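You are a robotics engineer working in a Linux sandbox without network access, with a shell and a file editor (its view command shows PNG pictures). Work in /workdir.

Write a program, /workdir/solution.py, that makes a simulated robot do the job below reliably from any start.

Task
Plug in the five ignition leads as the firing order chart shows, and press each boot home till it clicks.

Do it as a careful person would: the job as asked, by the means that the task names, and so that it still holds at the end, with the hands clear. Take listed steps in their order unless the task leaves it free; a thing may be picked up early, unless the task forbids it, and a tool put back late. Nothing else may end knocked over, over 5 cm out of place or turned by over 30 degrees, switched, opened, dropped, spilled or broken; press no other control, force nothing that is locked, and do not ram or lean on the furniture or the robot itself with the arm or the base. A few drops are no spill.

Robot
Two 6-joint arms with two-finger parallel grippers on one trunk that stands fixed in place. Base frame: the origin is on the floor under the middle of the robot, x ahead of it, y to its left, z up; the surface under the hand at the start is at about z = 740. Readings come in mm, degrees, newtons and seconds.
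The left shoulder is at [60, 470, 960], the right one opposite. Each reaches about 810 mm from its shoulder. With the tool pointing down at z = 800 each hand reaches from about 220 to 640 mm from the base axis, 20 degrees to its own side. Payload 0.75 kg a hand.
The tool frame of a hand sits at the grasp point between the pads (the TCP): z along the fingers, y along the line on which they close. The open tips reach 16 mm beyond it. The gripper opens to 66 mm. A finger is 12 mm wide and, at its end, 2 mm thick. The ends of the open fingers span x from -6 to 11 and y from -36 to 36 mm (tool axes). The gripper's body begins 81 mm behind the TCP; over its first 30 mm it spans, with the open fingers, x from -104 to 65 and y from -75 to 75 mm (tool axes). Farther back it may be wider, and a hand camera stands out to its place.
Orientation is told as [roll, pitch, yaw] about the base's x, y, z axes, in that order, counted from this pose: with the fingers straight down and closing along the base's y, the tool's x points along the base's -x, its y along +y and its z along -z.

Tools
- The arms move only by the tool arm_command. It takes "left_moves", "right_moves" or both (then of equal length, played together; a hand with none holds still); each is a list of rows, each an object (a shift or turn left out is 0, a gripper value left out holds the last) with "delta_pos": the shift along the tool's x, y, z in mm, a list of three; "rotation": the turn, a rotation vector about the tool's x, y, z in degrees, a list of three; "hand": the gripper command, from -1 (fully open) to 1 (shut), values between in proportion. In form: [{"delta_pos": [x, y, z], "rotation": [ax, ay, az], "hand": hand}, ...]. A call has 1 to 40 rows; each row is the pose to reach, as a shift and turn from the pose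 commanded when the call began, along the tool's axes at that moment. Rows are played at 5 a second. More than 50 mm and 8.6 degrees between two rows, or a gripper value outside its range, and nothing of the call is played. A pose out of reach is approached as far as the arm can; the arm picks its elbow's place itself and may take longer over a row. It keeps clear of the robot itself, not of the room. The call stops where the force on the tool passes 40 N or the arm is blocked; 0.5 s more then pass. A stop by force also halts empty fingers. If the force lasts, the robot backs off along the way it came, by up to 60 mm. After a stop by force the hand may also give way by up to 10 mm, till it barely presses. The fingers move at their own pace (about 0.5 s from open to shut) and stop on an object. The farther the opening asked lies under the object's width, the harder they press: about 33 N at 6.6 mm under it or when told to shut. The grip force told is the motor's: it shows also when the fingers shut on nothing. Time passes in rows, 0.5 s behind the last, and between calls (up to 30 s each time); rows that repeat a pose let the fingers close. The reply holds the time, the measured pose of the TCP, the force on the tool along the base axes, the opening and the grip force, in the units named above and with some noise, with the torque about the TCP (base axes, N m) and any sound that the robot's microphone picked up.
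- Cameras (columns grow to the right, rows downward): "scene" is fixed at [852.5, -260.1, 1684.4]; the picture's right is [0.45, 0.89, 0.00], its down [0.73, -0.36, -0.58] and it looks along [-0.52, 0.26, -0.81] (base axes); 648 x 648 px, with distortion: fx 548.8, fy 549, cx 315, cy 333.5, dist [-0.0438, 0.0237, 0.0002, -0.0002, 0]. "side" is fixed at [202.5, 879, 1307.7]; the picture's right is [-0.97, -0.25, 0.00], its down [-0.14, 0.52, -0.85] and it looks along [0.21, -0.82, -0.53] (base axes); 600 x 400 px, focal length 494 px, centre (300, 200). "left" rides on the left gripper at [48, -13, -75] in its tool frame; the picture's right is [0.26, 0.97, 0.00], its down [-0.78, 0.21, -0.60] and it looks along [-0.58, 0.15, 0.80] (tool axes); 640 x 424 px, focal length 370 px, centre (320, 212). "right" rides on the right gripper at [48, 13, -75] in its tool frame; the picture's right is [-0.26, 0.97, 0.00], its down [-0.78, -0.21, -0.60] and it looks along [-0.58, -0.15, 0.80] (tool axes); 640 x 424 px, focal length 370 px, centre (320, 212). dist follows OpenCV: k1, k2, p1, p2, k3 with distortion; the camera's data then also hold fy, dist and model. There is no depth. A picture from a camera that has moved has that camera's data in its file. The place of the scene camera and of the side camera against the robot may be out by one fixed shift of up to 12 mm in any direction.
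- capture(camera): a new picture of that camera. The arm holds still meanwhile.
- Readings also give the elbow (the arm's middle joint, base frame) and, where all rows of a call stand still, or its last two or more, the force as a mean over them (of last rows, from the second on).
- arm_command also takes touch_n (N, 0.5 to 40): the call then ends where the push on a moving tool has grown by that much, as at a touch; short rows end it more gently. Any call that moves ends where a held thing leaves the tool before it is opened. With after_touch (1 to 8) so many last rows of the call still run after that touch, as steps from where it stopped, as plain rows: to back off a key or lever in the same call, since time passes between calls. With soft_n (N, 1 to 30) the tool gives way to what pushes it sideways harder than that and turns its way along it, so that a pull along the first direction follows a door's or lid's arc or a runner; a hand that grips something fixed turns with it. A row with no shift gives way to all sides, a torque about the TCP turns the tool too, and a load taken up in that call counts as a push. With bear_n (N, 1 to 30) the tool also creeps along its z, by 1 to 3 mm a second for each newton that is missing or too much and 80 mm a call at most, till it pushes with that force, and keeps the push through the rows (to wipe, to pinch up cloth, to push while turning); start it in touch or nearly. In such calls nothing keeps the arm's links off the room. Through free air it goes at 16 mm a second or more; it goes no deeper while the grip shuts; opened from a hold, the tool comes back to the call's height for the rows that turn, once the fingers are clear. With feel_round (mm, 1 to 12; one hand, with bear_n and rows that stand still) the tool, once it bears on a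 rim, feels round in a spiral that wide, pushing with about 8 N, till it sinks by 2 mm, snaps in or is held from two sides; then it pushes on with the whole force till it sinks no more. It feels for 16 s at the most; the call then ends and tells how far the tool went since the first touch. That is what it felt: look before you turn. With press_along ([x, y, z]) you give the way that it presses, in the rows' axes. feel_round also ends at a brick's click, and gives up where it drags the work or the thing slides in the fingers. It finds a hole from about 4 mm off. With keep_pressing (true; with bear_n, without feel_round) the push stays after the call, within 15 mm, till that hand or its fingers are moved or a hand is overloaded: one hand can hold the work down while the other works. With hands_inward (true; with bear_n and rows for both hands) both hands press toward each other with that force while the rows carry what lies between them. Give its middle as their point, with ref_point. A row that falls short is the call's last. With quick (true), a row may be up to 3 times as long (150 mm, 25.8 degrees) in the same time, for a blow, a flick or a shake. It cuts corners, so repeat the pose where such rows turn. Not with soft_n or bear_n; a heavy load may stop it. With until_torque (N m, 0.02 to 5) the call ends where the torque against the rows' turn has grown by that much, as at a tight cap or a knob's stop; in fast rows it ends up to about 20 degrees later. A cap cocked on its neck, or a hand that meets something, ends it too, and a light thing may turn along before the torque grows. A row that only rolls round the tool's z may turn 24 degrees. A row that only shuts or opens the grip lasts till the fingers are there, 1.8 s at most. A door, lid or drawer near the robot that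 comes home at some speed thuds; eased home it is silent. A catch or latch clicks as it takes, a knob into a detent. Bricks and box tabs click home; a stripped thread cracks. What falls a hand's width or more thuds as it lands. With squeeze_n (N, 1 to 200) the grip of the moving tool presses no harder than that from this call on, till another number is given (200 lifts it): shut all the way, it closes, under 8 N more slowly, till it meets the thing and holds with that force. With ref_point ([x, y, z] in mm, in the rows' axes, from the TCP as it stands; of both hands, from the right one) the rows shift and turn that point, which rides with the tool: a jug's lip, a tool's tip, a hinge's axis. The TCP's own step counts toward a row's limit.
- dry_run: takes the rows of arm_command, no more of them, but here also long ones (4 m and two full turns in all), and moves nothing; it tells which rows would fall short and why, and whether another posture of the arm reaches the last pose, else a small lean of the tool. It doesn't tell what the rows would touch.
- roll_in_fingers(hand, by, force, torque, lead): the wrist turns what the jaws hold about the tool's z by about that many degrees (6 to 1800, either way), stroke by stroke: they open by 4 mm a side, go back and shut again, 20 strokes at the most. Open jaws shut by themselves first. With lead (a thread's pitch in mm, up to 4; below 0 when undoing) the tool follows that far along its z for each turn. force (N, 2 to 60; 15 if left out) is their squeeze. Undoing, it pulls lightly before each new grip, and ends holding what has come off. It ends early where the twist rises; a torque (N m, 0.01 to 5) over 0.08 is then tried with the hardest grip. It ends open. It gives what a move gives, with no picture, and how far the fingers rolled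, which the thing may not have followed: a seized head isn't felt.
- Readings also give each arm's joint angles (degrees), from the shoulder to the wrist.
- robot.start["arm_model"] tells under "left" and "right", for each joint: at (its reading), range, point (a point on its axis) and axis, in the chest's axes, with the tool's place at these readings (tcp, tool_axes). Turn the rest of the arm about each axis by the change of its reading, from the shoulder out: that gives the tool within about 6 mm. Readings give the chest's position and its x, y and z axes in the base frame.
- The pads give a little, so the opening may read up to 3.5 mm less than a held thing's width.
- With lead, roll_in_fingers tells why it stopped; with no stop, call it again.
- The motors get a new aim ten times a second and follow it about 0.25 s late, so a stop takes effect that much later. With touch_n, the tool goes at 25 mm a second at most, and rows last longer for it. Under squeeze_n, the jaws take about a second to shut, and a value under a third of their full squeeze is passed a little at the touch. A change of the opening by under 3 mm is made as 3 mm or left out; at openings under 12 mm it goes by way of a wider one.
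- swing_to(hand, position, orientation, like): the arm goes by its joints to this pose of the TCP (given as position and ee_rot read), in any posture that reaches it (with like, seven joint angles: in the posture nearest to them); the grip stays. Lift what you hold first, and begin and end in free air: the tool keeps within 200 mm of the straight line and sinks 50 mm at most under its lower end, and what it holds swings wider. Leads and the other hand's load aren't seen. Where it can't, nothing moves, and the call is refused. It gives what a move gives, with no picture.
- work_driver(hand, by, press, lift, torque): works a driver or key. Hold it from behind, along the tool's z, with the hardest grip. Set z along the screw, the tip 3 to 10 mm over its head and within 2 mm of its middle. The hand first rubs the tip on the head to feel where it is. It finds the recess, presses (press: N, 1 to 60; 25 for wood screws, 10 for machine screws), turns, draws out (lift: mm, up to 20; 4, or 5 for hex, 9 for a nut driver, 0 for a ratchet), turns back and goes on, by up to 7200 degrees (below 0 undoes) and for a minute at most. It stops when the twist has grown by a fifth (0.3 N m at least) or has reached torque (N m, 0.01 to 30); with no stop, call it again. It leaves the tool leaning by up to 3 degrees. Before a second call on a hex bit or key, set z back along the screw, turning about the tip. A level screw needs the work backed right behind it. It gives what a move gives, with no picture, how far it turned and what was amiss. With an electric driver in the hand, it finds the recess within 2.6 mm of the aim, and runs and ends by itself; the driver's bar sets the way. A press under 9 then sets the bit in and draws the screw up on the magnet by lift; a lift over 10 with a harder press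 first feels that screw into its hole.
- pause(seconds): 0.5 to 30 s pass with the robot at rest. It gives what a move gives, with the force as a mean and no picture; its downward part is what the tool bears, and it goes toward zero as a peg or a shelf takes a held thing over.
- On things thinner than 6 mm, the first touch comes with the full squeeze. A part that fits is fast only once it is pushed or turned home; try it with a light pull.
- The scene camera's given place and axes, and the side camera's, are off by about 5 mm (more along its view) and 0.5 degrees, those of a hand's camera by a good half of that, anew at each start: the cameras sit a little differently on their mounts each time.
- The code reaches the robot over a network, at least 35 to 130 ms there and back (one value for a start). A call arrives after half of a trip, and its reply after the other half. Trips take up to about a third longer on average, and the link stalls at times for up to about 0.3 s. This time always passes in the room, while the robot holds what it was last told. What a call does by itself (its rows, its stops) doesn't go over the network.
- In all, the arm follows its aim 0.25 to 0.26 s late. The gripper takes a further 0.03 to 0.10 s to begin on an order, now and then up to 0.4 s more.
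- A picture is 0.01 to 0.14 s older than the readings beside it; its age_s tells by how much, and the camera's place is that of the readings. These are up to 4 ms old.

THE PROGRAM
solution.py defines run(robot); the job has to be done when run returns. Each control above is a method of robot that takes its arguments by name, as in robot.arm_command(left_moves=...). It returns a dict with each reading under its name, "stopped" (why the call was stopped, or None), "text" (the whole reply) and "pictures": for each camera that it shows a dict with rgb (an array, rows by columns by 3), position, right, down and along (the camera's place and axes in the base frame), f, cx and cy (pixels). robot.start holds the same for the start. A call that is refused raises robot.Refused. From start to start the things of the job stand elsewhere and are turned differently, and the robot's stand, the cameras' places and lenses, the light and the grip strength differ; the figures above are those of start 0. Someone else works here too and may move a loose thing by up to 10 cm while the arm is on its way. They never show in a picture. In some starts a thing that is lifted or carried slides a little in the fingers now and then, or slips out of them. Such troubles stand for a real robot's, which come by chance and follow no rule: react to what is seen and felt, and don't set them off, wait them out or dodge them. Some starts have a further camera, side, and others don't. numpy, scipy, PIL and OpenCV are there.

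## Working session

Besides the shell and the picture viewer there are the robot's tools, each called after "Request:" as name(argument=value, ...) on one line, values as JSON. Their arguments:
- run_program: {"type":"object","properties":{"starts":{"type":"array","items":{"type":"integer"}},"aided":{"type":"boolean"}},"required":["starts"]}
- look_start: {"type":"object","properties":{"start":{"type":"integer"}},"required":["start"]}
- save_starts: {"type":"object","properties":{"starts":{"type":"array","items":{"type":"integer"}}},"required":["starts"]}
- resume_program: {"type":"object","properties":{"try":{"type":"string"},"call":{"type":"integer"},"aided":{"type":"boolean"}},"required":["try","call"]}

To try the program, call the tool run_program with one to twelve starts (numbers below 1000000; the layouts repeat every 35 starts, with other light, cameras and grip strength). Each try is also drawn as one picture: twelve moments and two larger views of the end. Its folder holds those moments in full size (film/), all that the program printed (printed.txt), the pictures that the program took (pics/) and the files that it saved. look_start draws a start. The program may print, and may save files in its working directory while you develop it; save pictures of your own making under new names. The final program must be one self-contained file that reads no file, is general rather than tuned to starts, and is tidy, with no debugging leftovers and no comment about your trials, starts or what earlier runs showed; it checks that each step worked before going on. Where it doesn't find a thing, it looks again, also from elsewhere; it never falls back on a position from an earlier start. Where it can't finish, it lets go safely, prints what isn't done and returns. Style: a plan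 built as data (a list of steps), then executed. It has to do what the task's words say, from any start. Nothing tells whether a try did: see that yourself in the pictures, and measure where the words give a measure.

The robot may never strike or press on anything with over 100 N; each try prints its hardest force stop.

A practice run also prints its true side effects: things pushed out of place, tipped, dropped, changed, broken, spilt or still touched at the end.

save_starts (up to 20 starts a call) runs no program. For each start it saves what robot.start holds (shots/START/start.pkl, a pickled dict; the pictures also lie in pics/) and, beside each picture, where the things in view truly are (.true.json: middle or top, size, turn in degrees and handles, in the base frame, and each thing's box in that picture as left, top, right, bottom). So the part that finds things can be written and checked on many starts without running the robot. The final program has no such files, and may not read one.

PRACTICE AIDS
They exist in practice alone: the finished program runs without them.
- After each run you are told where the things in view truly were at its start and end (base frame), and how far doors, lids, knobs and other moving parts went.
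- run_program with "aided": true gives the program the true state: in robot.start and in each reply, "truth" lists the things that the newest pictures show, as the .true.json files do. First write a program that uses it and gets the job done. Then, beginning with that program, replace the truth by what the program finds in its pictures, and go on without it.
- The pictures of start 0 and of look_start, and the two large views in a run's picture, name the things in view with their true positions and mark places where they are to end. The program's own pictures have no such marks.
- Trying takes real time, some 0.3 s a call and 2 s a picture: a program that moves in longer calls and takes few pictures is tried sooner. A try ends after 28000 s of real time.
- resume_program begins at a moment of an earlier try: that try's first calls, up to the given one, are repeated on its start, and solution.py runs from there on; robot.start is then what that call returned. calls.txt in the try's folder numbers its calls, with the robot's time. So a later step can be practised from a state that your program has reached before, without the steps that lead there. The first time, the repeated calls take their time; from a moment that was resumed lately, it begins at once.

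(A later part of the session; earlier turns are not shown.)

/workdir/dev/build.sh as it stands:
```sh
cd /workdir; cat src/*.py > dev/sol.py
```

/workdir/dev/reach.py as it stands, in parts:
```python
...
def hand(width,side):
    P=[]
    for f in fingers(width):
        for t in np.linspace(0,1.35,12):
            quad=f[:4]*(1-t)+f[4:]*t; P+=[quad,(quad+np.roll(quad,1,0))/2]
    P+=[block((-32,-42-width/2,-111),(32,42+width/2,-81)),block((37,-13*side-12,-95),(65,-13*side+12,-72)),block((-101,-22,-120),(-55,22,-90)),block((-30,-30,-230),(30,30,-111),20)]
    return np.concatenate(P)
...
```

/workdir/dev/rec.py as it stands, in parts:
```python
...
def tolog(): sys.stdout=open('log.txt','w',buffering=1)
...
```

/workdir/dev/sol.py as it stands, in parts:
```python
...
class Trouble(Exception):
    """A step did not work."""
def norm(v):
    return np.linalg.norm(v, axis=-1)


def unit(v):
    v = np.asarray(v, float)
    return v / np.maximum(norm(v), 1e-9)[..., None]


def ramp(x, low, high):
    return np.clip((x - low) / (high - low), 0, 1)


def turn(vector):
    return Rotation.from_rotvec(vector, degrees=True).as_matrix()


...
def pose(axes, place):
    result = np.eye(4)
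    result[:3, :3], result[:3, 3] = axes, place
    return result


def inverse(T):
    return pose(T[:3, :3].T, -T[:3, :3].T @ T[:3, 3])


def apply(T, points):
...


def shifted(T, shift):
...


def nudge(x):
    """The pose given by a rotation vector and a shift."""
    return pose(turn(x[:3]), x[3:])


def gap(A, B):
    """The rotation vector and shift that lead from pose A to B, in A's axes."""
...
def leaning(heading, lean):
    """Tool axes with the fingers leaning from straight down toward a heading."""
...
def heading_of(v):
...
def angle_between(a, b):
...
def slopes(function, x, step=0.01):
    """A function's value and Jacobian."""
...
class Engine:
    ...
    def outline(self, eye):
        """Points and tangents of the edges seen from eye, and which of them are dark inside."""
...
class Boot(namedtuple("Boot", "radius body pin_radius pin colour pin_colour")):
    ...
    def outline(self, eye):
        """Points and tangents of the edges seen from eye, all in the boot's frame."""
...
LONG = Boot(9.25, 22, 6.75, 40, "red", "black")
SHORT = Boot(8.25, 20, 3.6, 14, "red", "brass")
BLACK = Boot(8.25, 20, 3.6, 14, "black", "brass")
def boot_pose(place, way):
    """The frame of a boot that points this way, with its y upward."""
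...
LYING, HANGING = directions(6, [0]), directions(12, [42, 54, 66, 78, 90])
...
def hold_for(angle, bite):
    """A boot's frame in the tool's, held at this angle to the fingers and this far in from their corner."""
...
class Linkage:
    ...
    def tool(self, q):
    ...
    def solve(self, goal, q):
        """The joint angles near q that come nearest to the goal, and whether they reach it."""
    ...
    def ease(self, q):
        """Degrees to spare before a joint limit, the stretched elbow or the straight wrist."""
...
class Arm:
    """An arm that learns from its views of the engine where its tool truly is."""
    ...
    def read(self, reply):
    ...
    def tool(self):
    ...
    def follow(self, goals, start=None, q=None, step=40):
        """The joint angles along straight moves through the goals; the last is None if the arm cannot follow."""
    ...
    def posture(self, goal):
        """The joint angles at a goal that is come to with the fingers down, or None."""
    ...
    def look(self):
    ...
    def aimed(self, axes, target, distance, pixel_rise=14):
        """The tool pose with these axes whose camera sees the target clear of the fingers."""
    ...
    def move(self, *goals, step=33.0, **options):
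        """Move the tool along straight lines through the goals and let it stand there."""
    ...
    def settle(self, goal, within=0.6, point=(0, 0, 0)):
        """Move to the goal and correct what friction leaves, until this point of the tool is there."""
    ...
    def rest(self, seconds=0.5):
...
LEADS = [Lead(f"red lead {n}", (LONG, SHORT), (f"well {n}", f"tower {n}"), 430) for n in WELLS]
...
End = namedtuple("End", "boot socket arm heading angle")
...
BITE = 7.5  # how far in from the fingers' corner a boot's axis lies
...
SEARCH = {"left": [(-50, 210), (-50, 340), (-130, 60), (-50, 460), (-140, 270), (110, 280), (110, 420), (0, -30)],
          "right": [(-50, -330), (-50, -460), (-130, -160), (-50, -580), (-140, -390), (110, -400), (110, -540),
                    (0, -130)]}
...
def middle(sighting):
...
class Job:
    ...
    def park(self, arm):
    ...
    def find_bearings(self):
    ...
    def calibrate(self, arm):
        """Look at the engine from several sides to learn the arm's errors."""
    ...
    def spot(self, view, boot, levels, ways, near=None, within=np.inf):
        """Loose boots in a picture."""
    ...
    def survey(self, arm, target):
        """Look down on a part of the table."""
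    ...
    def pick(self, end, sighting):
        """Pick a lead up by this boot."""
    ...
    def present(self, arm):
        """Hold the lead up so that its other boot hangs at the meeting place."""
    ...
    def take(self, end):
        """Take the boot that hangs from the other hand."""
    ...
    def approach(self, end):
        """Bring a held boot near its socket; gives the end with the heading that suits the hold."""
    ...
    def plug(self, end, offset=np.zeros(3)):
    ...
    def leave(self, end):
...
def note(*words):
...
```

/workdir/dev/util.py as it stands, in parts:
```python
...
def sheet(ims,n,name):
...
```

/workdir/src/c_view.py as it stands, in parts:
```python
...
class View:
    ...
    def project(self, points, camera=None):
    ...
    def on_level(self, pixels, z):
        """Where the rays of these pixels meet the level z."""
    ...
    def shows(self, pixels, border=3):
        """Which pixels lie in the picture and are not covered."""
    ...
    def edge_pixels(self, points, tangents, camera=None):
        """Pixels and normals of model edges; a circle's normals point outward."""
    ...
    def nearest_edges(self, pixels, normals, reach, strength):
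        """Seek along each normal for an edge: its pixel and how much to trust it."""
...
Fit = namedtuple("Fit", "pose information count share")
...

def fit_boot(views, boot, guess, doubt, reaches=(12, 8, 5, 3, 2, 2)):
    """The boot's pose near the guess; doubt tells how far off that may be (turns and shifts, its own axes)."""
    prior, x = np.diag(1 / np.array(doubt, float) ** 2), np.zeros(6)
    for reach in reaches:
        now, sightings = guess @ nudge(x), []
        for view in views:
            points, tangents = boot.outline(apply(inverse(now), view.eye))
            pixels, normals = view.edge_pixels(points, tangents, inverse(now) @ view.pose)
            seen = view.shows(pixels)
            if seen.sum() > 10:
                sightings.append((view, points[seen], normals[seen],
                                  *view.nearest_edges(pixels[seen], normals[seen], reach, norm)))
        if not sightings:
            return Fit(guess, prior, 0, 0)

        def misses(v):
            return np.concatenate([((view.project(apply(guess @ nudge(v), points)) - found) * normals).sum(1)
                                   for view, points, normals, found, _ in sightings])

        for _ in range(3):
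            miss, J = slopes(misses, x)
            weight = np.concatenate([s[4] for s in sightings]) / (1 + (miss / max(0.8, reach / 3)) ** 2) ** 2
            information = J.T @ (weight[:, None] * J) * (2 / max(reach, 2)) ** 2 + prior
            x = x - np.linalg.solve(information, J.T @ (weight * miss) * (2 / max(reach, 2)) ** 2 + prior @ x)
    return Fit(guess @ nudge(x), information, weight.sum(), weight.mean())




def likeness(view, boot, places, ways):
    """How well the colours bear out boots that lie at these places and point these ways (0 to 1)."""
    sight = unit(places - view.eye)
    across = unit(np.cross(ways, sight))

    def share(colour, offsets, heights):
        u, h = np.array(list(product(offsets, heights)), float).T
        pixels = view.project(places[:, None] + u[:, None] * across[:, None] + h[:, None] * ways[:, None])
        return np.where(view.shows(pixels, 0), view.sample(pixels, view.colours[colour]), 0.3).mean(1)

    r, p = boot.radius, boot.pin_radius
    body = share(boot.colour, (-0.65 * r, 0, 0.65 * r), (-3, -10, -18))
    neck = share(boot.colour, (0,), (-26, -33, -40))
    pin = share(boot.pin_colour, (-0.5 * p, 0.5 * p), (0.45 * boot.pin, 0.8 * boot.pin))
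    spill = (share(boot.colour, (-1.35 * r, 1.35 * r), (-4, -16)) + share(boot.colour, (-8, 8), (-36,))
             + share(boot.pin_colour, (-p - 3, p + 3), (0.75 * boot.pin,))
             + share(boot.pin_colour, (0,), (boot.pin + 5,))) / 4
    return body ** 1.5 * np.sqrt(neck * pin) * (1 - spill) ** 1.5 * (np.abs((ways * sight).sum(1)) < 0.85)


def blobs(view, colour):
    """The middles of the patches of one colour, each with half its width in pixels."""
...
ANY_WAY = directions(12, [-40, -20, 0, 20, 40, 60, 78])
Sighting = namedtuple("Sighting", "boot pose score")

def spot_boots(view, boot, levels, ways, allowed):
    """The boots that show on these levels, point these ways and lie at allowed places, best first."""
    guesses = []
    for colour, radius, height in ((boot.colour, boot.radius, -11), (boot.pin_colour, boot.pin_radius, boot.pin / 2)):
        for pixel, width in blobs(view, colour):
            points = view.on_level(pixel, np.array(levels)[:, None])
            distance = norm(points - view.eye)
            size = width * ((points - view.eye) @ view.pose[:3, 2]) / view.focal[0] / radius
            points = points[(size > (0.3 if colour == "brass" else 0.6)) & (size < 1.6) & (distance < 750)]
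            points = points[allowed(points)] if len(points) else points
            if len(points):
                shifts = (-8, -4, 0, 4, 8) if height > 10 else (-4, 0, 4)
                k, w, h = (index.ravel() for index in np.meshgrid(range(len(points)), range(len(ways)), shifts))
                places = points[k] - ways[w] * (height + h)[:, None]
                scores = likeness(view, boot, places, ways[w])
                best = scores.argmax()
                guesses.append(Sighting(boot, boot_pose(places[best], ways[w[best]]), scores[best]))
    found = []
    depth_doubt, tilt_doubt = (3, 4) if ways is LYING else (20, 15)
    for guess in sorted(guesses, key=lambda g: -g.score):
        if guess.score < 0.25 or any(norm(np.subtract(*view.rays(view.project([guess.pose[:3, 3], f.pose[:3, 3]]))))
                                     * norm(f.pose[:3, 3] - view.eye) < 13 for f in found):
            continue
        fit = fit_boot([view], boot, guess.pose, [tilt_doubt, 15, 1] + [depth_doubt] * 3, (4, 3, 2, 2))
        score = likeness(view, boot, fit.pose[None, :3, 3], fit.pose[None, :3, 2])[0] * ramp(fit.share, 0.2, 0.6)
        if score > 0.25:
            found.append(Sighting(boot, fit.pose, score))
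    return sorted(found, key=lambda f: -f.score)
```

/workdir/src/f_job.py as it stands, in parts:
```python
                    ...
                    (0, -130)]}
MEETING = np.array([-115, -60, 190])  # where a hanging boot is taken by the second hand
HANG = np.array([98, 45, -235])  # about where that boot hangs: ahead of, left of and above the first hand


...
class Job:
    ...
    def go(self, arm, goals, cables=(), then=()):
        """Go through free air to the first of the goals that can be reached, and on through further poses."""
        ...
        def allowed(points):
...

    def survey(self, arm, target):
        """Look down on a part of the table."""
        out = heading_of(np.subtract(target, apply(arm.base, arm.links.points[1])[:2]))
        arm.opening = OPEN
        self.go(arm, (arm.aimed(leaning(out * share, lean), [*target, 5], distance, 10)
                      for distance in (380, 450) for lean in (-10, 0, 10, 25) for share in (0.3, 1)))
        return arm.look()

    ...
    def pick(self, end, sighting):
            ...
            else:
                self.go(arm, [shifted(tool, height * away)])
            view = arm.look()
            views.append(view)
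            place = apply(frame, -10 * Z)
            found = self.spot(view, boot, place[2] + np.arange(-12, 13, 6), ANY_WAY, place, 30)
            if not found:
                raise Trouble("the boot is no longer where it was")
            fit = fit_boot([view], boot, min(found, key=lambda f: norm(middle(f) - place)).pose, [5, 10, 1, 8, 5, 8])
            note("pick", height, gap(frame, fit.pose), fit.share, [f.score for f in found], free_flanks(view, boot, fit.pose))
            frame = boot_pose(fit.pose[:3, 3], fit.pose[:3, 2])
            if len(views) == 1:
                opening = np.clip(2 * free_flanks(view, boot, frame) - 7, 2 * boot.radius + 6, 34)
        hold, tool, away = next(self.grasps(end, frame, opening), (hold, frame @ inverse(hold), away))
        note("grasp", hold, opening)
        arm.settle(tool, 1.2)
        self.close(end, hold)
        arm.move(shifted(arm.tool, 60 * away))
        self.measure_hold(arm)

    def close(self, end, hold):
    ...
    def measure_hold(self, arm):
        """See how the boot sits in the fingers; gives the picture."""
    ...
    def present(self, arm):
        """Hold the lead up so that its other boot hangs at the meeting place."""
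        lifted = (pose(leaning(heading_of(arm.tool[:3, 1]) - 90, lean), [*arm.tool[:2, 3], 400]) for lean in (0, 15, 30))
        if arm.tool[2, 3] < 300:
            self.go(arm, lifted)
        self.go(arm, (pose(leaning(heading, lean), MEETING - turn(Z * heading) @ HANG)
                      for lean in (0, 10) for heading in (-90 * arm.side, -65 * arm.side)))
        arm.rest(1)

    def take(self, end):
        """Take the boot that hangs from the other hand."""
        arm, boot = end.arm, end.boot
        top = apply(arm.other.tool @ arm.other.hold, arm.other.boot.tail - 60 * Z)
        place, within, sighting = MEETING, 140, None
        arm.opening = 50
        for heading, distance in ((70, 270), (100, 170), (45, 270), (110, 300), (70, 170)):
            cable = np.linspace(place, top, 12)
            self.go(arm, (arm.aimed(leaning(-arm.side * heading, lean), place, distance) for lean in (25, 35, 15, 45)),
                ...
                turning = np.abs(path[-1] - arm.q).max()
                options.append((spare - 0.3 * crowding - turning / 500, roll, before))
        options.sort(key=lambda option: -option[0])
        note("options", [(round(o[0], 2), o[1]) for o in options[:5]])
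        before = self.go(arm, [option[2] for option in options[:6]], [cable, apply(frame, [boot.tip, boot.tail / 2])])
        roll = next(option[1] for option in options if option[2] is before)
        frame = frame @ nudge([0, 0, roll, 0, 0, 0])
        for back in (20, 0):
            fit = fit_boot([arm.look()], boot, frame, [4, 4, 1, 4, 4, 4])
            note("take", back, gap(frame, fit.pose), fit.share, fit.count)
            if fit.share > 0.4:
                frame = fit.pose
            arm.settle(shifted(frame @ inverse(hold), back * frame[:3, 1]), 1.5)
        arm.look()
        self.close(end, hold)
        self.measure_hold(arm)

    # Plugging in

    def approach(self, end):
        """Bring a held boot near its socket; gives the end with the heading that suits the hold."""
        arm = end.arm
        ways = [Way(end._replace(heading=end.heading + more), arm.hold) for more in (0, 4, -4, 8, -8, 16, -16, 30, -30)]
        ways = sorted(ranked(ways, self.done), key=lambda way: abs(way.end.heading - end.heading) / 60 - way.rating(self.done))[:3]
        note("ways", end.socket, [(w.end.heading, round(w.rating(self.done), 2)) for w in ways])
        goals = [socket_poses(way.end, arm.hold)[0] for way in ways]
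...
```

```bash
cd /workdir; cat > dev/dv.py <<'E'
"""Development helpers: logs, saved views and saved states."""
import sol, rec, pickle, copy, time, traceback, io
from sol import *
LOG={'n':0}
def instrument(robot):
    rec.tolog(); r=rec.Rec(robot); f=open('V.pk','wb'); look=Arm.look; LOG['r']=r
    def look2(a):
        v=look(a); pickle.dump((LOG['n'],a.name,v.rgb,v.pose,a.tool,a.width,a.hold if a.boot else None,a.boot and tuple(a.boot)),f); f.flush()
        print(f'  view {LOG["n"]} {a.name} call {r.n} t={r.last["time"]:.0f}'); LOG['n']+=1; return v
    Arm.look=look2
    return r
class P(pickle.Pickler):
    def persistent_id(s,o): return 'robot' if isinstance(o,rec.Rec) else None
def save(name,*things):
    with open(name+'.st','wb') as f: P(f).dump(things)
    print('saved',name,'call',LOG['r'].n)
def load(path,robot):
    class U(pickle.Unpickler):
        def persistent_load(s,i): return robot
    return U(open(path,'rb')).load()
def views(d):
    out=[]
    with open(d+'/V.pk','rb') as f:
        while True:
            try: out.append(pickle.load(f))
            except Exception: return out
def truth(r,tag=''):
    t=r.capture(camera='scene').get('truth') or []
    print(tag,[(x['name'].split()[0][0]+x['name'].split()[1][0],x['centre'],x.get('tilt')) for x in t if 'boot' in x['name']])
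E
cat > solution.py <<'E'
import sys; sys.path.insert(0,'/workdir/dev')
from dv import *
def run(robot):
    robot=instrument(robot); job=Job(robot)
    try:
        job.find_bearings()
        for a in job.arms: job.calibrate(a)
        save('cal',job); L,R=job.arms
        job.lead=LEADS[1]; A=End(LONG,'well 2',L,-98,49); B=End(SHORT,'tower 2',R,15,55)
        v=job.survey(L,SEARCH['left'][0]); f=job.spot(v,LONG,[9.25],LYING); print([(s.score,middle(s)) for s in f])
        job.pick(A,f[0]); job.present(L); save('presented',job,A,B)
        job.take(B); save('taken',job,A,B)
        A=job.approach(A); B=job.approach(B); save('near',job,A,B); truth(robot)
        job.plug(A); job.leave(A); job.park(L); truth(robot); job.plug(B); job.leave(B); job.park(R); truth(robot)
        save('done',job,A,B)
    except Exception: traceback.print_exc(file=sys.stdout)
E
```

```text
(no output)
```

Request:
run_program(starts=[0], aided=true)

```text
start 0: the program ran to its end; ended at 10 s after 6 calls; force stops 0; side effects: none; picture: runs/016_start0/film.png
truly, at the start (base frame, mm): red ignition lead middle [517.0, 479.0, 744.0]; red short boot middle [402.0, 426.0, 748.0], turned 126.0 degrees; red long boot middle [423.0, 377.0, 749.0], turned 126.0 degrees; red ignition lead middle [437.0, 321.0, 744.0]; red short boot middle [319.0, 277.0, 748.0], turned 122.0 degrees; red long boot middle [337.0, 226.0, 749.0], turned 122.0 degrees; red ignition lead middle [495.0, -293.0, 744.0]; red short boot middle [395.0, -216.0, 748.0], turned 65.0 degrees; red long boot middle [362.0, -258.0, 749.0], turned 65.0 degrees; red ignition lead middle [371.0, -294.0, 746.0]; red short boot middle [243.0, -269.0, 748.0], turned 113.0 degrees; red long boot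 middle [253.0, -321.0, 749.0], turned 113.0 degrees; black ignition lead middle [228.0, 72.0, 744.0]; black short boot middle [225.0, 229.0, 748.0], turned 1.0 degrees; black short boot middle [231.0, -85.0, 748.0], turned -179.0 degrees
truly, at the end (base frame, mm): red ignition lead middle [517.0, 479.0, 744.0]; red short boot middle [402.0, 426.0, 748.0], turned 126.0 degrees; red long boot middle [423.0, 377.0, 749.0], turned 126.0 degrees; red ignition lead middle [437.0, 321.0, 744.0]; red short boot middle [319.0, 277.0, 748.0], turned 122.0 degrees; red long boot middle [337.0, 226.0, 749.0], turned 122.0 degrees; red ignition lead middle [495.0, -293.0, 744.0]; red short boot middle [395.0, -216.0, 748.0], turned 65.0 degrees; red long boot middle [362.0, -258.0, 749.0], turned 65.0 degrees; red ignition lead middle [371.0, -294.0, 746.0]; red short boot middle [243.0, -269.0, 748.0], turned 113.0 degrees; red long boot middle [253.0, -321.0, 749.0], turned 113.0 degrees; black ignition lead middle [228.0, 72.0, 744.0]; black short boot middle [225.0, 229.0, 748.0], turned 1.0 degrees; black short boot middle [231.0, -85.0, 748.0], turned -179.0 degrees; firing order chart middle [722.0, 64.0, 873.0], turned -92.0 degrees
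```

```bash
cd /workdir; cut -c1-260 runs/016_start0/log.txt
```

```text
Traceback (most recent call last):
  File "solution.py", line 7, in run
    for a in job.arms: job.calibrate(a)
                       ~~~~~~~~~~~~~^^^
  File "/workdir/dev/sol.py", line 1126, in calibrate
    view = arm.look()
  File "/workdir/dev/dv.py", line 9, in look2
    print(f'  view {LOG["n"]} {a.name} call {r.n} t={r.last["time"]:.0f}'); LOG['n']+=1; return v
                                                     ~~~~~~^^^^^^^^
KeyError: 'time'
```

```bash
cd /workdir; sed -i 's/ t={r.last\["time"\]:.0f}/ t={a.reply["time"]:.0f}/' dev/dv.py
```

```text
(no output)
```

Request:
run_program(starts=[0], aided=true)

```text
start 0: the program ran to its end; ended at 84 s after 50 calls; force stops 0; side effects: none; picture: runs/017_start0/film.png
truly, at the start (base frame, mm): red ignition lead middle [517.0, 479.0, 744.0]; red short boot middle [402.0, 426.0, 748.0], turned 126.0 degrees; red long boot middle [423.0, 377.0, 749.0], turned 126.0 degrees; red ignition lead middle [437.0, 321.0, 744.0]; red short boot middle [319.0, 277.0, 748.0], turned 122.0 degrees; red long boot middle [337.0, 226.0, 749.0], turned 122.0 degrees; red ignition lead middle [495.0, -293.0, 744.0]; red short boot middle [395.0, -216.0, 748.0], turned 65.0 degrees; red long boot middle [362.0, -258.0, 749.0], turned 65.0 degrees; red ignition lead middle [371.0, -294.0, 746.0]; red short boot middle [243.0, -269.0, 748.0], turned 113.0 degrees; red long boot middle [253.0, -321.0, 749.0], turned 113.0 degrees; black ignition lead middle [228.0, 72.0, 744.0]; black short boot middle [225.0, 229.0, 748.0], turned 1.0 degrees; black short boot middle [231.0, -85.0, 748.0], turned -179.0 degrees
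truly, at the end (base frame, mm): red ignition lead middle [517.0, 479.0, 744.0]; red short boot middle [402.0, 426.0, 748.0], turned 126.0 degrees; red long boot middle [423.0, 377.0, 749.0], turned 126.0 degrees; red ignition lead middle [437.0, 321.0, 744.0]; red short boot middle [319.0, 277.0, 748.0], turned 122.0 degrees; red long boot middle [337.0, 226.0, 749.0], turned 122.0 degrees; red ignition lead middle [495.0, -293.0, 744.0]; red short boot middle [395.0, -216.0, 748.0], turned 65.0 degrees; red long boot middle [362.0, -258.0, 749.0], turned 65.0 degrees; red ignition lead middle [371.0, -294.0, 746.0]; red short boot middle [243.0, -269.0, 748.0], turned 113.0 degrees; red long boot middle [253.0, -321.0, 749.0], turned 113.0 degrees; black ignition lead middle [228.0, 72.0, 744.0]; black short boot middle [225.0, 229.0, 748.0], turned 1.0 degrees; black short boot middle [231.0, -85.0, 748.0], turned -179.0 degrees; firing order chart middle [722.0, 64.0, 873.0], turned -92.0 degrees
```

```bash
cd /workdir; cut -c1-260 runs/017_start0/log.txt
```

```text
  view 0 left call 6 t=9
left -45 5 [ 0.03  0.19 -3.97  8.58  1.39 -1.59] 366 0.59
  view 1 left call 9 t=15
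left -100 5 [ 0.34  0.44  0.26  2.46 -0.55 -0.65] 372 0.51
  view 2 left call 12 t=19
left -90 40 [ 0.34 -0.08 -0.38  0.3  -0.92 -0.97] 345 0.49
  view 3 left call 15 t=24
left -45 30 [ 0.1  -0.03 -0.06  0.27  0.49  0.14] 237 0.47
  view 4 left call 18 t=30
left 25 5 [ 0.06  0.2  -0.03 -1.19  0.46 -0.28] 269 0.56
  view 5 left call 21 t=35
left -30 -25 [ 0.11  0.1  -0.02 -0.45  0.58  0.02] 238 0.52
  view 6 right call 26 t=44
right -45 5 [ 0.8   4.5   2.42 -4.7   5.53  2.19] 321 0.47
  view 7 right call 29 t=50
right -100 5 [-0.17 -0.08 -0.14 -2.66 -1.62  0.41] 266 0.42
  view 8 right call 32 t=55
right -90 40 [-0.26 -0.33 -0.84  3.87 -1.23  0.99] 277 0.42
  view 9 right call 35 t=60
right -45 30 [ 0.07  0.2   0.16 -1.14  0.89  0.1 ] 254 0.49
  view 10 right call 38 t=66
right 25 5 [ 0.34 -0.29  0.06 -0.95  0.51  0.27] 204 0.51
  view 11 right call 41 t=71
right -30 -25 [ 0.13 -0.   -0.04  0.4   0.74 -0.02] 289 0.52
saved cal call 42
  view 12 left call 44 t=78
[(np.float64(0.9763193726539612), array([-48.97, 173.83,   7.41])), (np.float64(0.34834155440330505), array([ 37.14, 326.11,   7.46]))]
  view 13 left call 47 t=82
pick 75 [-35.42   3.41   2.43   0.47   9.2   -5.33] 0.44097675042907264 [np.float64(0.5319745121570352)] 24.25
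  view 14 left call 50 t=84
Traceback (most recent call last):
  File "solution.py", line 11, in run
    job.pick(A,f[0]); job.present(L); save('presented',job,A,B)
    ~~~~~~~~^^^^^^^^
  File "/workdir/dev/sol.py", line 1192, in pick
    raise Trouble("the boot is no longer where it was")
sol.Trouble: the boot is no longer where it was
```

```bash
cd /workdir; python3 - <<'E'
s=open('src/c_view.py').read()
a=s.index('def fit_boot('); b=s.index('def likeness(')
s=s[:a]+'''def fit_boot(view, boot, guess, doubt, reach=3.0):
    """The boot's pose near the guess; doubt tells how far off that may be (turns and shifts, its own axes)."""
    prior, x = np.diag(1 / np.array(doubt, float) ** 2), np.zeros(6)
    widest = np.clip(reach * view.focal[0] / norm(guess[:3, 3] - view.eye), 3, 24)
    for reach in [*np.round(np.geomspace(widest, 2, 3 + int(widest / 5))), 2]:
        now = guess @ nudge(x)
        points, tangents = boot.outline(apply(inverse(now), view.eye))
        pixels, normals = view.edge_pixels(points, tangents, inverse(now) @ view.pose)
        seen = view.shows(pixels)
        if seen.sum() < 10:
            return Fit(guess, prior, 0, 0)
        points, normals = points[seen], normals[seen]
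        found, trust = view.nearest_edges(pixels[seen], normals, reach, norm)
        for _ in range(3):
            miss, J = slopes(lambda v: ((view.project(apply(guess @ nudge(v), points)) - found) * normals).sum(1), x)
            weight = trust / (1 + (miss / max(0.8, reach / 3)) ** 2) ** 2 * (2 / reach) ** 2
            information = J.T @ (weight[:, None] * J) + prior
            x = x - np.linalg.solve(information, J.T @ (weight * miss) + prior @ x)
    return Fit(guess @ nudge(x), information, weight.sum(), weight.mean())


'''+s[b:]
a=s.index('def spot_boots(')
s=s[:a]+'''def sight_boot(view, boot, guess, doubt, reach=3.0):
    """Fit a boot and score it by its colours and edges (0 to 1)."""
    fit = fit_boot(view, boot, guess, doubt, reach)
    colours = likeness(view, boot, fit.pose[None, :3, 3], fit.pose[None, :3, 2])[0]
    return Sighting(boot, fit.pose, colours * ramp(fit.share, 0.2, 0.8))


def spot_boots(view, boot, levels, ways, allowed):
    """The boots that show on these levels, point these ways and lie at allowed places, best first."""
    guesses = []
    for colour, radius, height in ((boot.colour, boot.radius, -11), (boot.pin_colour, boot.pin_radius, boot.pin / 2)):
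        for pixel, width in blobs(view, colour):
            points = view.on_level(pixel, np.array(levels)[:, None])
            size = width * ((points - view.eye) @ view.pose[:3, 2]) / view.focal[0] / radius
            points = points[(size > (0.3 if colour == "brass" else 0.6)) & (size < 1.6) & (norm(points - view.eye) < 750)]
            points = points[allowed(points)] if len(points) else points
            if len(points):
                shifts = (-8, -4, 0, 4, 8) if height > 10 else (-4, 0, 4)
                k, w, h = (index.ravel() for index in np.meshgrid(range(len(points)), range(len(ways)), shifts))
                places = points[k] - ways[w] * (height + h)[:, None]
                scores = likeness(view, boot, places, ways[w])
                # One picture tells little about the slant along the line of sight, so keep a guess for each.
                slants = np.round(3 * ways[w] @ view.rays(pixel))
                for best in ((scores * (slants == slant)).argmax() for slant in set(slants)):
                    if scores[best] > max(0.25, 0.7 * scores.max()):
                        guesses.append(Sighting(boot, boot_pose(places[best], ways[w[best]]), scores[best]))

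    def alike(a, b):
        rays = unit([apply(s.pose, -10 * Z) - view.eye for s in (a, b)])
        return norm(rays[0] - rays[1]) * norm(a.pose[:3, 3] - view.eye) < 12

    tried, found = [], []
    doubt = [4, 15, 1, 3, 3, 3] if ways is LYING else [15, 15, 1, 20, 20, 20]
    for guess in sorted(guesses, key=lambda g: -g.score):
        same = [other for other in tried if alike(guess, other)]
        if len(same) < 6 and all(angle_between(guess.pose[:3, 2], other.pose[:3, 2]) > 10 for other in same):
            tried.append(guess)
    for sighting in sorted((sight_boot(view, boot, guess.pose, doubt) for guess in tried), key=lambda s: -s.score):
        if sighting.score > 0.22 and not any(alike(sighting, other) for other in found):
            found.append(sighting)
    return found
'''
open('src/c_view.py','w').write(s)
s=open('src/f_job.py').read()
a=s.index('            view = arm.look()\n            views.append(view)'); b=s.index('            if len(views) == 1:')
s=s[:a]+'''            view = arm.look()
            views.append(view)
            frame = self.refind(view, boot, frame, ANY_WAY)
            frame = boot_pose(frame[:3, 3], frame[:3, 2])
'''+s[b:]
s=s.replace('''    def survey(self''','''    def refind(self, view, boot, frame, ways):
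        """The frame of a boot that was seen about here before."""
        place, found = apply(frame, -10 * Z), [sight_boot(view, boot, frame, [6, 10, 1, 8, 8, 8], 5)]
        if found[0].score < 0.7:
            found += self.spot(view, boot, place[2] + np.arange(-24, 25, 6), ways, place, 35)
        best = max(found, key=lambda s: s.score - norm(middle(s) - place) / 100)
        note("refind", gap(frame, best.pose), [round(float(s.score), 2) for s in found])
        if best.score < 0.3:
            raise Trouble("the boot is no longer where it was")
        return best.pose

    def survey(self''')
s=s.replace('fit_boot([view],','fit_boot(view,').replace('fit_boot([arm.look()],','fit_boot(arm.look(),')
s=s.replace('''        frame = fit_boot(view, boot, found[0].pose, [10, 10, 1, 8, 8, 8]).pose
''','''        frame = found[0].pose
''')
open('src/f_job.py','w').write(s)
E
sh dev/build.sh; cd dev; python3 t6.py; cat > ../solution.py <<'E'
import sys; sys.path.insert(0,'/workdir/dev')
from dv import *
def run(robot):
    robot=instrument(robot); job,=load('/workdir/runs/017_start0/cal.st',robot)
    try:
        L,R=job.arms
        job.lead=LEADS[1]; A=End(LONG,'well 2',L,-98,49); B=End(SHORT,'tower 2',R,15,55)
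        v=job.survey(L,SEARCH['left'][0]); f=job.spot(v,LONG,[9.25],LYING); print([(s.score,middle(s)) for s in f])
        job.pick(A,f[0]); job.present(L); save('presented',job,A,B)
        job.take(B); save('taken',job,A,B)
        A=job.approach(A); B=job.approach(B); save('near',job,A,B); truth(robot)
        job.plug(A); job.leave(A); job.park(L); truth(robot); job.plug(B); job.leave(B); job.park(R); truth(robot)
        save('done',job,A,B)
    except Exception: traceback.print_exc(file=sys.stdout)
E
```

```text
3 1.8 0.87/5 0.29/5 0.28/5 0.83/5 0.72/2 0.88/6 0.54/3 0.36/4 0.68/4 0.87/3 0.28/5 0.33/2 0.88/2 0.80/4 0.57/2 missed {('red short boot', (375.0, 550.0, 748.0))}
10 2.1 0.89/2 0.95/2 0.85/1 0.74/1 0.84/2 1.00/1 0.79/2 0.35/1 0.64/1 0.86/3 0.85/5 0.38/6 0.38/5 0.94/4 0.67/4 0.82/3 0.27/3 0.55/2 0.77/3 0.29/2 missed set()
12 1.8 0.80/10 0.57/7 0.43/10 0.33/11 0.25/10 0.28/11 0.55/12 0.96/6 0.46/8 0.62/9 0.49/7 0.49/5 0.30/7 0.91/6 0.35/4 0.64/4 0.88/5 missed set()
16 1.9 0.98/9 0.59/8 0.83/8 0.72/8 0.96/8 FALSE red long boot0.43/15 0.84/8 0.82/8 0.23/8 0.26/10 0.73/9 0.67/9 0.80/7 0.69/7 0.82/6 0.81/6 0.64/5 0.31/5 0.51/5 1.00/4 0.89/4 missed set()
19 2.0 1.00/4 0.82/5 0.46/4 0.77/4 0.75/4 0.48/3 0.25/5 0.89/3 0.83/4 0.53/3 0.61/3 0.54/3 0.49/3 0.99/4 0.62/5 0.44/4 0.24/11 0.93/4 0.39/6 0.99/4 missed set()
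15 2.2 0.84/3 0.46/4 0.88/3 0.71/3 0.48/6 0.41/3 FALSE red short boot0.25/54 0.60/4 0.35/6 0.55/1 0.46/4 0.35/1 0.61/2 0.57/2 missed set()
[(np.float64(0.7975354096558033), array([-71.5, -23.1, 280.4]), array([-0.3, -0.1, -1. ]))] 0.31713294982910156
[(np.float64(0.6617193193237609), array([-96.2, -31.9, 286.6]), array([-0.2, -0.2, -1. ]))] 0.23147869110107422
```

Request:
resume_program(try="017_start0", call=42, aided=true)

```text
start 0: the program ran to its end; ended at 119 s after 26 calls; force stops 0; side effects: spark lead b is still touched; spark lead is still touched; picture: runs/018_start0/film.png
truly, at the start (base frame, mm): red ignition lead middle [517.0, 479.0, 744.0]; red short boot middle [402.0, 426.0, 748.0], turned 126.0 degrees; red long boot middle [423.0, 377.0, 749.0], turned 126.0 degrees; red ignition lead middle [437.0, 321.0, 744.0]; red short boot middle [319.0, 277.0, 748.0], turned 122.0 degrees; red long boot middle [337.0, 226.0, 749.0], turned 122.0 degrees; red ignition lead middle [495.0, -293.0, 744.0]; red short boot middle [395.0, -216.0, 748.0], turned 65.0 degrees; red long boot middle [362.0, -258.0, 749.0], turned 65.0 degrees; red ignition lead middle [371.0, -294.0, 746.0]; red short boot middle [243.0, -269.0, 748.0], turned 113.0 degrees; red long boot middle [253.0, -321.0, 749.0], turned 113.0 degrees; black ignition lead middle [228.0, 72.0, 744.0]; black short boot middle [225.0, 229.0, 748.0], turned 1.0 degrees; black short boot middle [231.0, -85.0, 748.0], turned -179.0 degrees
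truly, at the end (base frame, mm): red ignition lead middle [517.0, 479.0, 744.0]; red short boot middle [402.0, 426.0, 748.0], turned 126.0 degrees; red long boot middle [423.0, 377.0, 749.0], turned 126.0 degrees; red ignition lead middle [262.0, 19.0, 1041.0]; red short boot middle [337.0, 69.0, 857.0], turned 144.0 degrees; red long boot middle [237.0, 110.0, 1143.0], turned -57.0 degrees; red ignition lead middle [495.0, -293.0, 744.0]; red short boot middle [395.0, -216.0, 748.0], turned 65.0 degrees; red long boot middle [362.0, -258.0, 749.0], turned 65.0 degrees; red ignition lead middle [371.0, -294.0, 746.0]; red short boot middle [243.0, -269.0, 748.0], turned 113.0 degrees; red long boot middle [253.0, -321.0, 749.0], turned 113.0 degrees; black ignition lead middle [228.0, 72.0, 744.0]; black short boot middle [225.0, 229.0, 748.0], turned 1.0 degrees; black short boot middle [231.0, -85.0, 748.0], turned -179.0 degrees
```

```bash
cd /workdir; cut -c1-260 runs/018_start0/log.txt
```

```text
  view 0 left call 2 t=78
[(np.float64(0.5744593782454651), array([-45.52, 176.26,   8.92]))]
  view 1 left call 5 t=82
refind [ 1.62 -0.06  0.   -0.12  0.77  4.15] [0.96]
  view 2 left call 8 t=84
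refind [-0.57  0.   -0.   -0.   -0.12  0.19] [1.0]
grasp [[-0.    0.66  0.75  9.56]
 [-1.   -0.    0.    0.  ]
 [-0.   -0.75  0.66 18.72]
 [ 0.    0.    0.    1.  ]] 34.0
width 16.4
  view 3 left call 13 t=89
hold [-0.61  0.47 -0.    0.08 -0.81  0.  ] 0.796099410454267 112.25001687405165
saved presented call 16
  view 4 right call 18 t=105
hang []
  view 5 right call 20 t=108
hang []
  view 6 right call 22 t=112
hang []
  view 7 right call 24 t=116
hang []
  view 8 right call 26 t=119
hang []
Traceback (most recent call last):
  File "solution.py", line 10, in run
    job.take(B); save('taken',job,A,B)
    ~~~~~~~~^^^
  File "/workdir/dev/sol.py", line 1261, in take
    raise Trouble("the hanging boot is not to be seen")
sol.Trouble: the hanging boot is not to be seen
```

```bash
cd /workdir/dev; cat > sv.py <<'E'
import sys; from dv import *; from util import sheet
d='/workdir/runs/'+sys.argv[1]; V=views(d); k=float(sys.argv[3]) if len(sys.argv)>3 else .7
idx=eval('np.r_['+sys.argv[2]+']')
ims=[]
for i in idx:
    im=cv2.resize(V[i][2],None,fx=k,fy=k,interpolation=cv2.INTER_AREA); cv2.putText(im,str(V[i][0]),(4,18),0,.6,(255,255,0),2); ims.append(im)
sheet(ims,min(len(ims),max(2,int(2.3/k))),'a')
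E
python3 sv.py 018_start0 3:9
```

```text
(no output)
```

View /workdir/v/a.png

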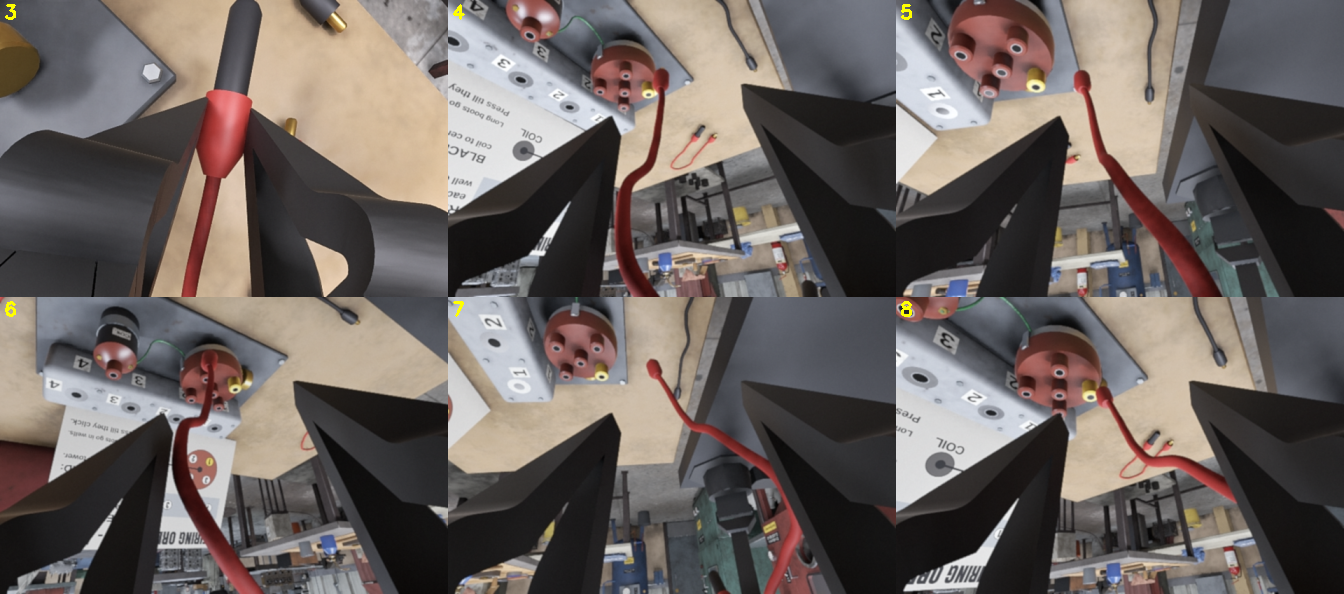

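```bash
cd /workdir; ls runs/018_start0/film | head -30; python3 -c "
import cv2,glob,numpy as np
f=sorted(glob.glob('runs/018_start0/film/*'))
ims=[cv2.imread(x) for x in f]; print([i.shape for i in ims][:3])
"
```

```text
00_0s.png
01_14s.png
02_24s.png
03_30s.png
04_43s.png
05_55s.png
06_66s.png
07_78s.png
08_89s.png
09_99s.png
10_111s.png
11_119s.png
[(400, 640, 3), (400, 640, 3), (400, 640, 3)]
```

```bash
cd /workdir; cat > solution.py <<'E'
import sys; sys.path.insert(0,'/workdir/dev')
from dv import *
def run(robot):
    robot=instrument(robot); job,A,B=load('/workdir/runs/018_start0/presented.st',robot)
    L,R=job.arms; out=[]
    for hd,lean,roll,z in ((-90,0,0,425),(-90,25,0,360),(-90,49,0,330),(-90,-15,0,380),(-90,0,35,400),(-90,0,-35,400)):
        T=pose(leaning(hd,lean)@turn(X*roll),(-130,38,z))
        if L.posture(T) is None: print('no',lean,roll); continue
        L.move(T); L.rest(1.5); print(hd,lean,roll,L.tool[:3,3]); truth(robot)
        out.append((L.tool,robot.last['pictures']['scene'],robot.capture(camera='side')['pictures']['side'],robot.truth))
    pickle.dump(out,open('H.pk','wb'))
E
```

```text
(no output)
```

Request:
resume_program(try="018_start0", call=58, aided=true)

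```text
start 0: the program ran to its end; ended at 120 s after 16 calls; force stops 0; side effects: spark lead b is still touched; picture: runs/019_start0/film.png
truly, at the start (base frame, mm): red ignition lead middle [517.0, 479.0, 744.0]; red short boot middle [402.0, 426.0, 748.0], turned 126.0 degrees; red long boot middle [423.0, 377.0, 749.0], turned 126.0 degrees; red ignition lead middle [437.0, 321.0, 744.0]; red short boot middle [319.0, 277.0, 748.0], turned 122.0 degrees; red long boot middle [337.0, 226.0, 749.0], turned 122.0 degrees; red ignition lead middle [495.0, -293.0, 744.0]; red short boot middle [395.0, -216.0, 748.0], turned 65.0 degrees; red long boot middle [362.0, -258.0, 749.0], turned 65.0 degrees; red ignition lead middle [371.0, -294.0, 746.0]; red short boot middle [243.0, -269.0, 748.0], turned 113.0 degrees; red long boot middle [253.0, -321.0, 749.0], turned 113.0 degrees; black ignition lead middle [228.0, 72.0, 744.0]; black short boot middle [225.0, 229.0, 748.0], turned 1.0 degrees; black short boot middle [231.0, -85.0, 748.0], turned -179.0 degrees
truly, at the end (base frame, mm): red ignition lead middle [517.0, 479.0, 744.0]; red short boot middle [402.0, 426.0, 748.0], turned 126.0 degrees; red long boot middle [423.0, 377.0, 749.0], turned 126.0 degrees; red ignition lead middle [237.0, -29.0, 1041.0]; red short boot middle [306.0, -44.0, 864.0], turned 168.0 degrees; red long boot middle [280.0, 110.0, 1120.0], turned -40.0 degrees; red ignition lead middle [495.0, -293.0, 744.0]; red short boot middle [395.0, -216.0, 748.0], turned 65.0 degrees; red long boot middle [362.0, -258.0, 749.0], turned 65.0 degrees; red ignition lead middle [371.0, -294.0, 746.0]; red short boot middle [243.0, -269.0, 748.0], turned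 113.0 degrees; red long boot middle [253.0, -321.0, 749.0], turned 113.0 degrees; black ignition lead middle [228.0, 72.0, 744.0]; black short boot middle [225.0, 229.0, 748.0], turned 1.0 degrees; black short boot middle [231.0, -85.0, 748.0], turned -179.0 degrees
```

```bash
cd /workdir/dev; sed 's/(.rs., \[4[^)]*), (.rl[^)]*), //' ../runs/019_start0/log.txt | cut -c1-110; tail -3 ../runs/018_start0/calls.txt | cut -c1-100; python3 -c "
from util import *
H=pickle.load(open('/workdir/runs/019_start0/H.pk','rb'))
sheet([h[1]['rgb'][:400,130:530] for h in H]+[h[2]['rgb'][:,150:550] for h in H],len(H),'a')
for h in H: print([t for t in h[3] if 'lead' in t['name'] and t['centre'][2]>800])"
```

```text
-90 0 0 [-129.81   39.54  425.97]
 [('rs', [337.0, -9.0, 914.0], 18), ('rl', [267.0, 111.0, 1143.0], 50), ('rs', [395.0, -216.0, 748.0], 90), ('
-90 25 0 [-128.65   37.23  358.63]
 [('rs', [330.0, 13.0, 904.0], 17), ('rl', [268.0, 98.0, 1073.0], 25), ('rs', [395.0, -216.0, 748.0], 90), ('r
-90 49 0 [-128.86   37.92  329.  ]
 [('rs', [344.0, 69.0, 923.0], 16), ('rl', [269.0, 89.0, 1045.0], 1), ('rs', [395.0, -216.0, 748.0], 90), ('rl
no -15 0
no 0 35
-90 0 -35 [-129.73   37.84  398.3 ]
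 [('rs', [306.0, -44.0, 864.0], 21), ('rl', [280.0, 110.0, 1120.0], 58), ('rs', [395.0, -216.0, 748.0], 90), (
66 115.9 s capture
67 119.2 s arm_command
68 119.3 s capture
[{'name': 'red ignition lead', 'centre': [294.0, -34.0, 1091.0], 'corners': [[268.0, 85.0, 1166.0], [268.0, 85.0, 1166.0], [278.0, -98.0, 1118.0], [299.0, -93.0, 1085.0]], 'top_z': 1178.0}]
[{'name': 'red ignition lead', 'centre': [318.0, -20.0, 1073.0], 'corners': [[269.0, 84.0, 1105.0], [269.0, 84.0, 1105.0], [334.0, -85.0, 1115.0], [345.0, -85.0, 1096.0]], 'top_z': 1142.0}]
[{'name': 'red ignition lead', 'centre': [361.0, 60.0, 1087.0], 'corners': [[268.0, 88.0, 1080.0], [269.0, 85.0, 1087.0], [427.0, 44.0, 1130.0], [427.0, 45.0, 1123.0]], 'top_z': 1158.0}]
[{'name': 'red ignition lead', 'centre': [237.0, -29.0, 1041.0], 'corners': [[268.0, 84.0, 1138.0], [182.0, -64.0, 1052.0], [219.0, -75.0, 1010.0], [299.0, -46.0, 883.0]], 'top_z': 1146.0}]
```

View /workdir/v/a.png

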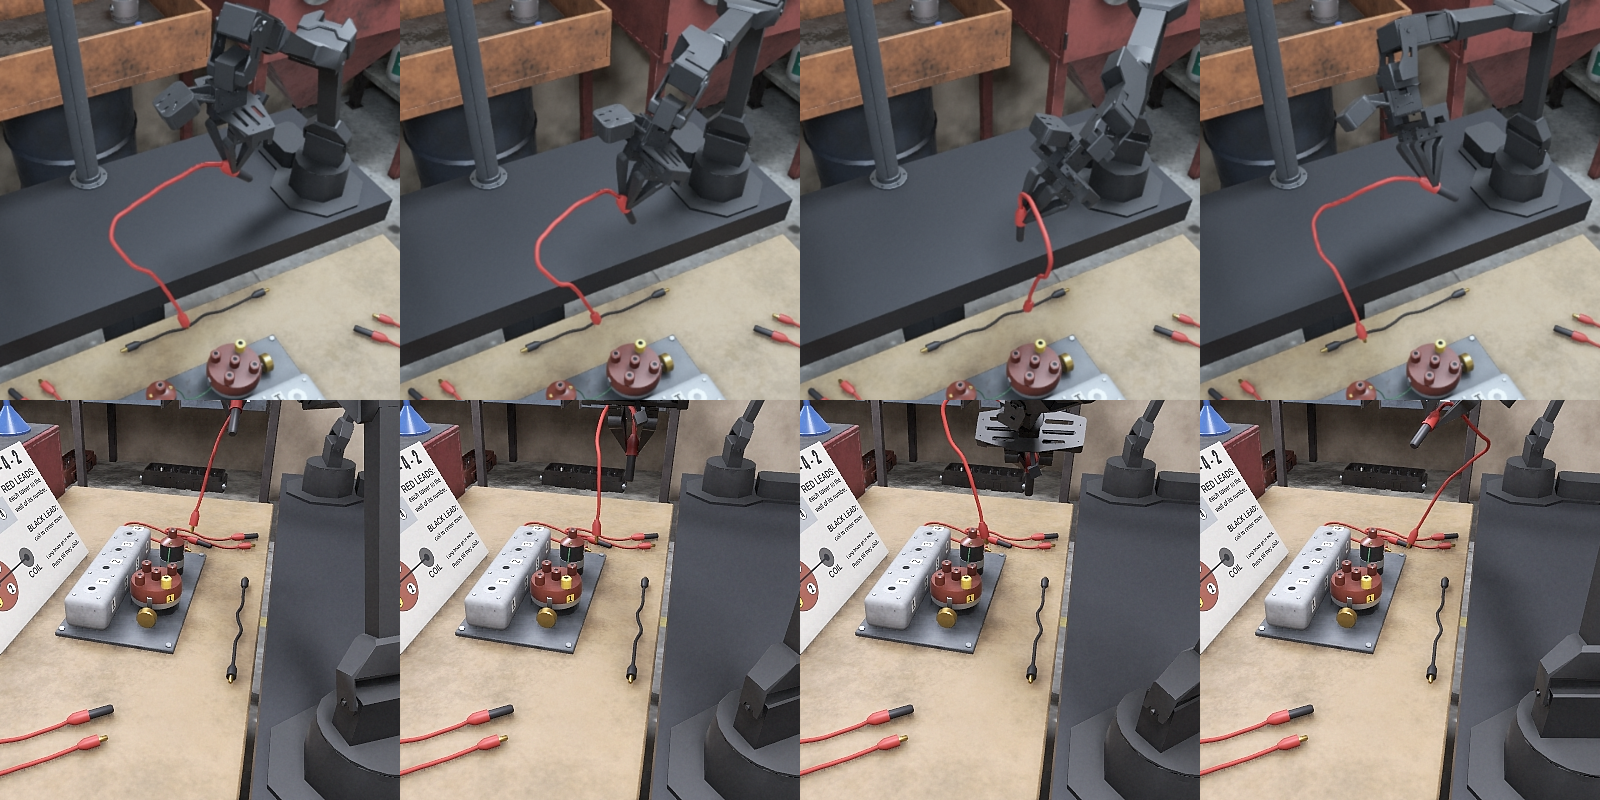

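```bash
cd /workdir; python3 - <<'E'
s=open('src/f_job.py').read()
s=s.replace('''MEETING = np.array([-115, -60, 190])  # where a hanging boot is taken by the second hand
HANG = np.array([98, 45, -235])  # about where that boot hangs: ahead of, left of and above the first hand
''','''MEETING = np.array([-115, -60, 165])  # where a hanging boot is taken by the second hand
# About where the other boot hangs when this one is held: ahead of, left of and above the hand.
HANG = {LONG: (105, 55, -250), SHORT: (100, -50, -265), BLACK: (110, 0, -220)}
''').replace('turn(Z * heading) @ HANG)','turn(Z * heading) @ HANG[arm.boot])')
a=s.index('    def take(self'); b=s.index('    # Plugging in')
s=s[:a]+'''    def find_hanging(self, arm, boot):
        """Find the boot that hangs from the other hand, and have that hand bring it to the meeting place."""
        holder = arm.other
        ahead = np.cross(holder.tool[:3, 1], Z)
        cable = np.linspace(MEETING, MEETING + 100 * ahead + 200 * Z, 8)
        for heading, distance in ((80, 300), (100, 300), (55, 300), (90, 400)):
            self.go(arm, (arm.aimed(leaning(-arm.side * heading, lean), MEETING, distance) for lean in (45, 35, 25)),
                    [cable])
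            for within in (150, 45):
                found = self.spot(arm.look(), boot, MEETING[2] + np.linspace(-within, within, 31), HANGING, MEETING, within)
                note("hang", [(round(f.score, 2), middle(f), f.pose[:3, 2]) for f in found])
                if not found:
                    break
                off = MEETING - middle(found[0])
                if norm(off) < 35 and found[0].score > 0.4 or within < 50:
                    return found[0].pose
                self.go(holder, [shifted(holder.tool, off)])
                holder.rest(1)
        raise Trouble("the hanging boot is not to be seen")

    def take(self, end):
        """Take the boot that hangs from the other hand."""
        arm, boot = end.arm, end.boot
        arm.opening = 50
        frame = self.find_hanging(arm, boot)
        hold = hold_for(end.angle, BITE + 1.5)
        cable = apply(frame, np.linspace(boot.tip, -190 * Z, 14))
        room, options = self.room(arm), []
        for roll in range(0, 360, 10):
            rolled = frame @ nudge([0, 0, roll, 0, 0, 0])
            tool = rolled @ inverse(hold)
            before = shifted(tool, 80 * rolled[:3, 1])
            q = arm.posture(before)
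            path = [q] if q is None else [q, *arm.follow([tool], before, q)]
            if path[-1] is not None:
                margins, crowding = room.margins(path[-1])
                spare = min(min(arm.links.ease(q) for q in path) / 25, margins[:2].min() / 30 + 0.5, 1)
                turning = np.abs(path[-1] - arm.q).max()
                options.append((spare - 0.3 * crowding - turning / 400, rolled, before))
        options.sort(key=lambda option: -option[0])
        note("options", [(round(o[0], 2), round(heading_of(-o[1][:3, 1]))) for o in options[:5]])
        before = self.go(arm, [option[2] for option in options[:6]], [cable])
        frame = next(option[1] for option in options if option[2] is before)
        for back in (35, 0):
            seen = self.refind(arm.look(), boot, frame, HANGING)
            across = unit(np.cross(frame[:3, 1], seen[:3, 2]))
            frame = pose(np.c_[across, np.cross(seen[:3, 2], across), seen[:3, 2]], seen[:3, 3])
            arm.settle(shifted(frame @ inverse(hold), back * frame[:3, 1]), 1.5)
        note("last", gap(frame, self.refind(arm.look(), boot, frame, HANGING)))
        self.close(end, hold)
        self.measure_hold(arm)

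'''+s[b:]
open('src/f_job.py','w').write(s)
E
sh dev/build.sh; cat > solution.py <<'E'
import sys; sys.path.insert(0,'/workdir/dev')
from dv import *
def run(robot):
    robot=instrument(robot); job,A,B=load('/workdir/runs/018_start0/presented.st',robot)
    try:
        L,R=job.arms
        job.take(B); save('taken',job,A,B)
        A=job.approach(A); B=job.approach(B); save('near',job,A,B); truth(robot)
        job.plug(A); job.leave(A); job.park(L); truth(robot); job.plug(B); job.leave(B); job.park(R); truth(robot)
        save('done',job,A,B)
    except Exception: traceback.print_exc(file=sys.stdout)
E
```

```text
(no output)
```

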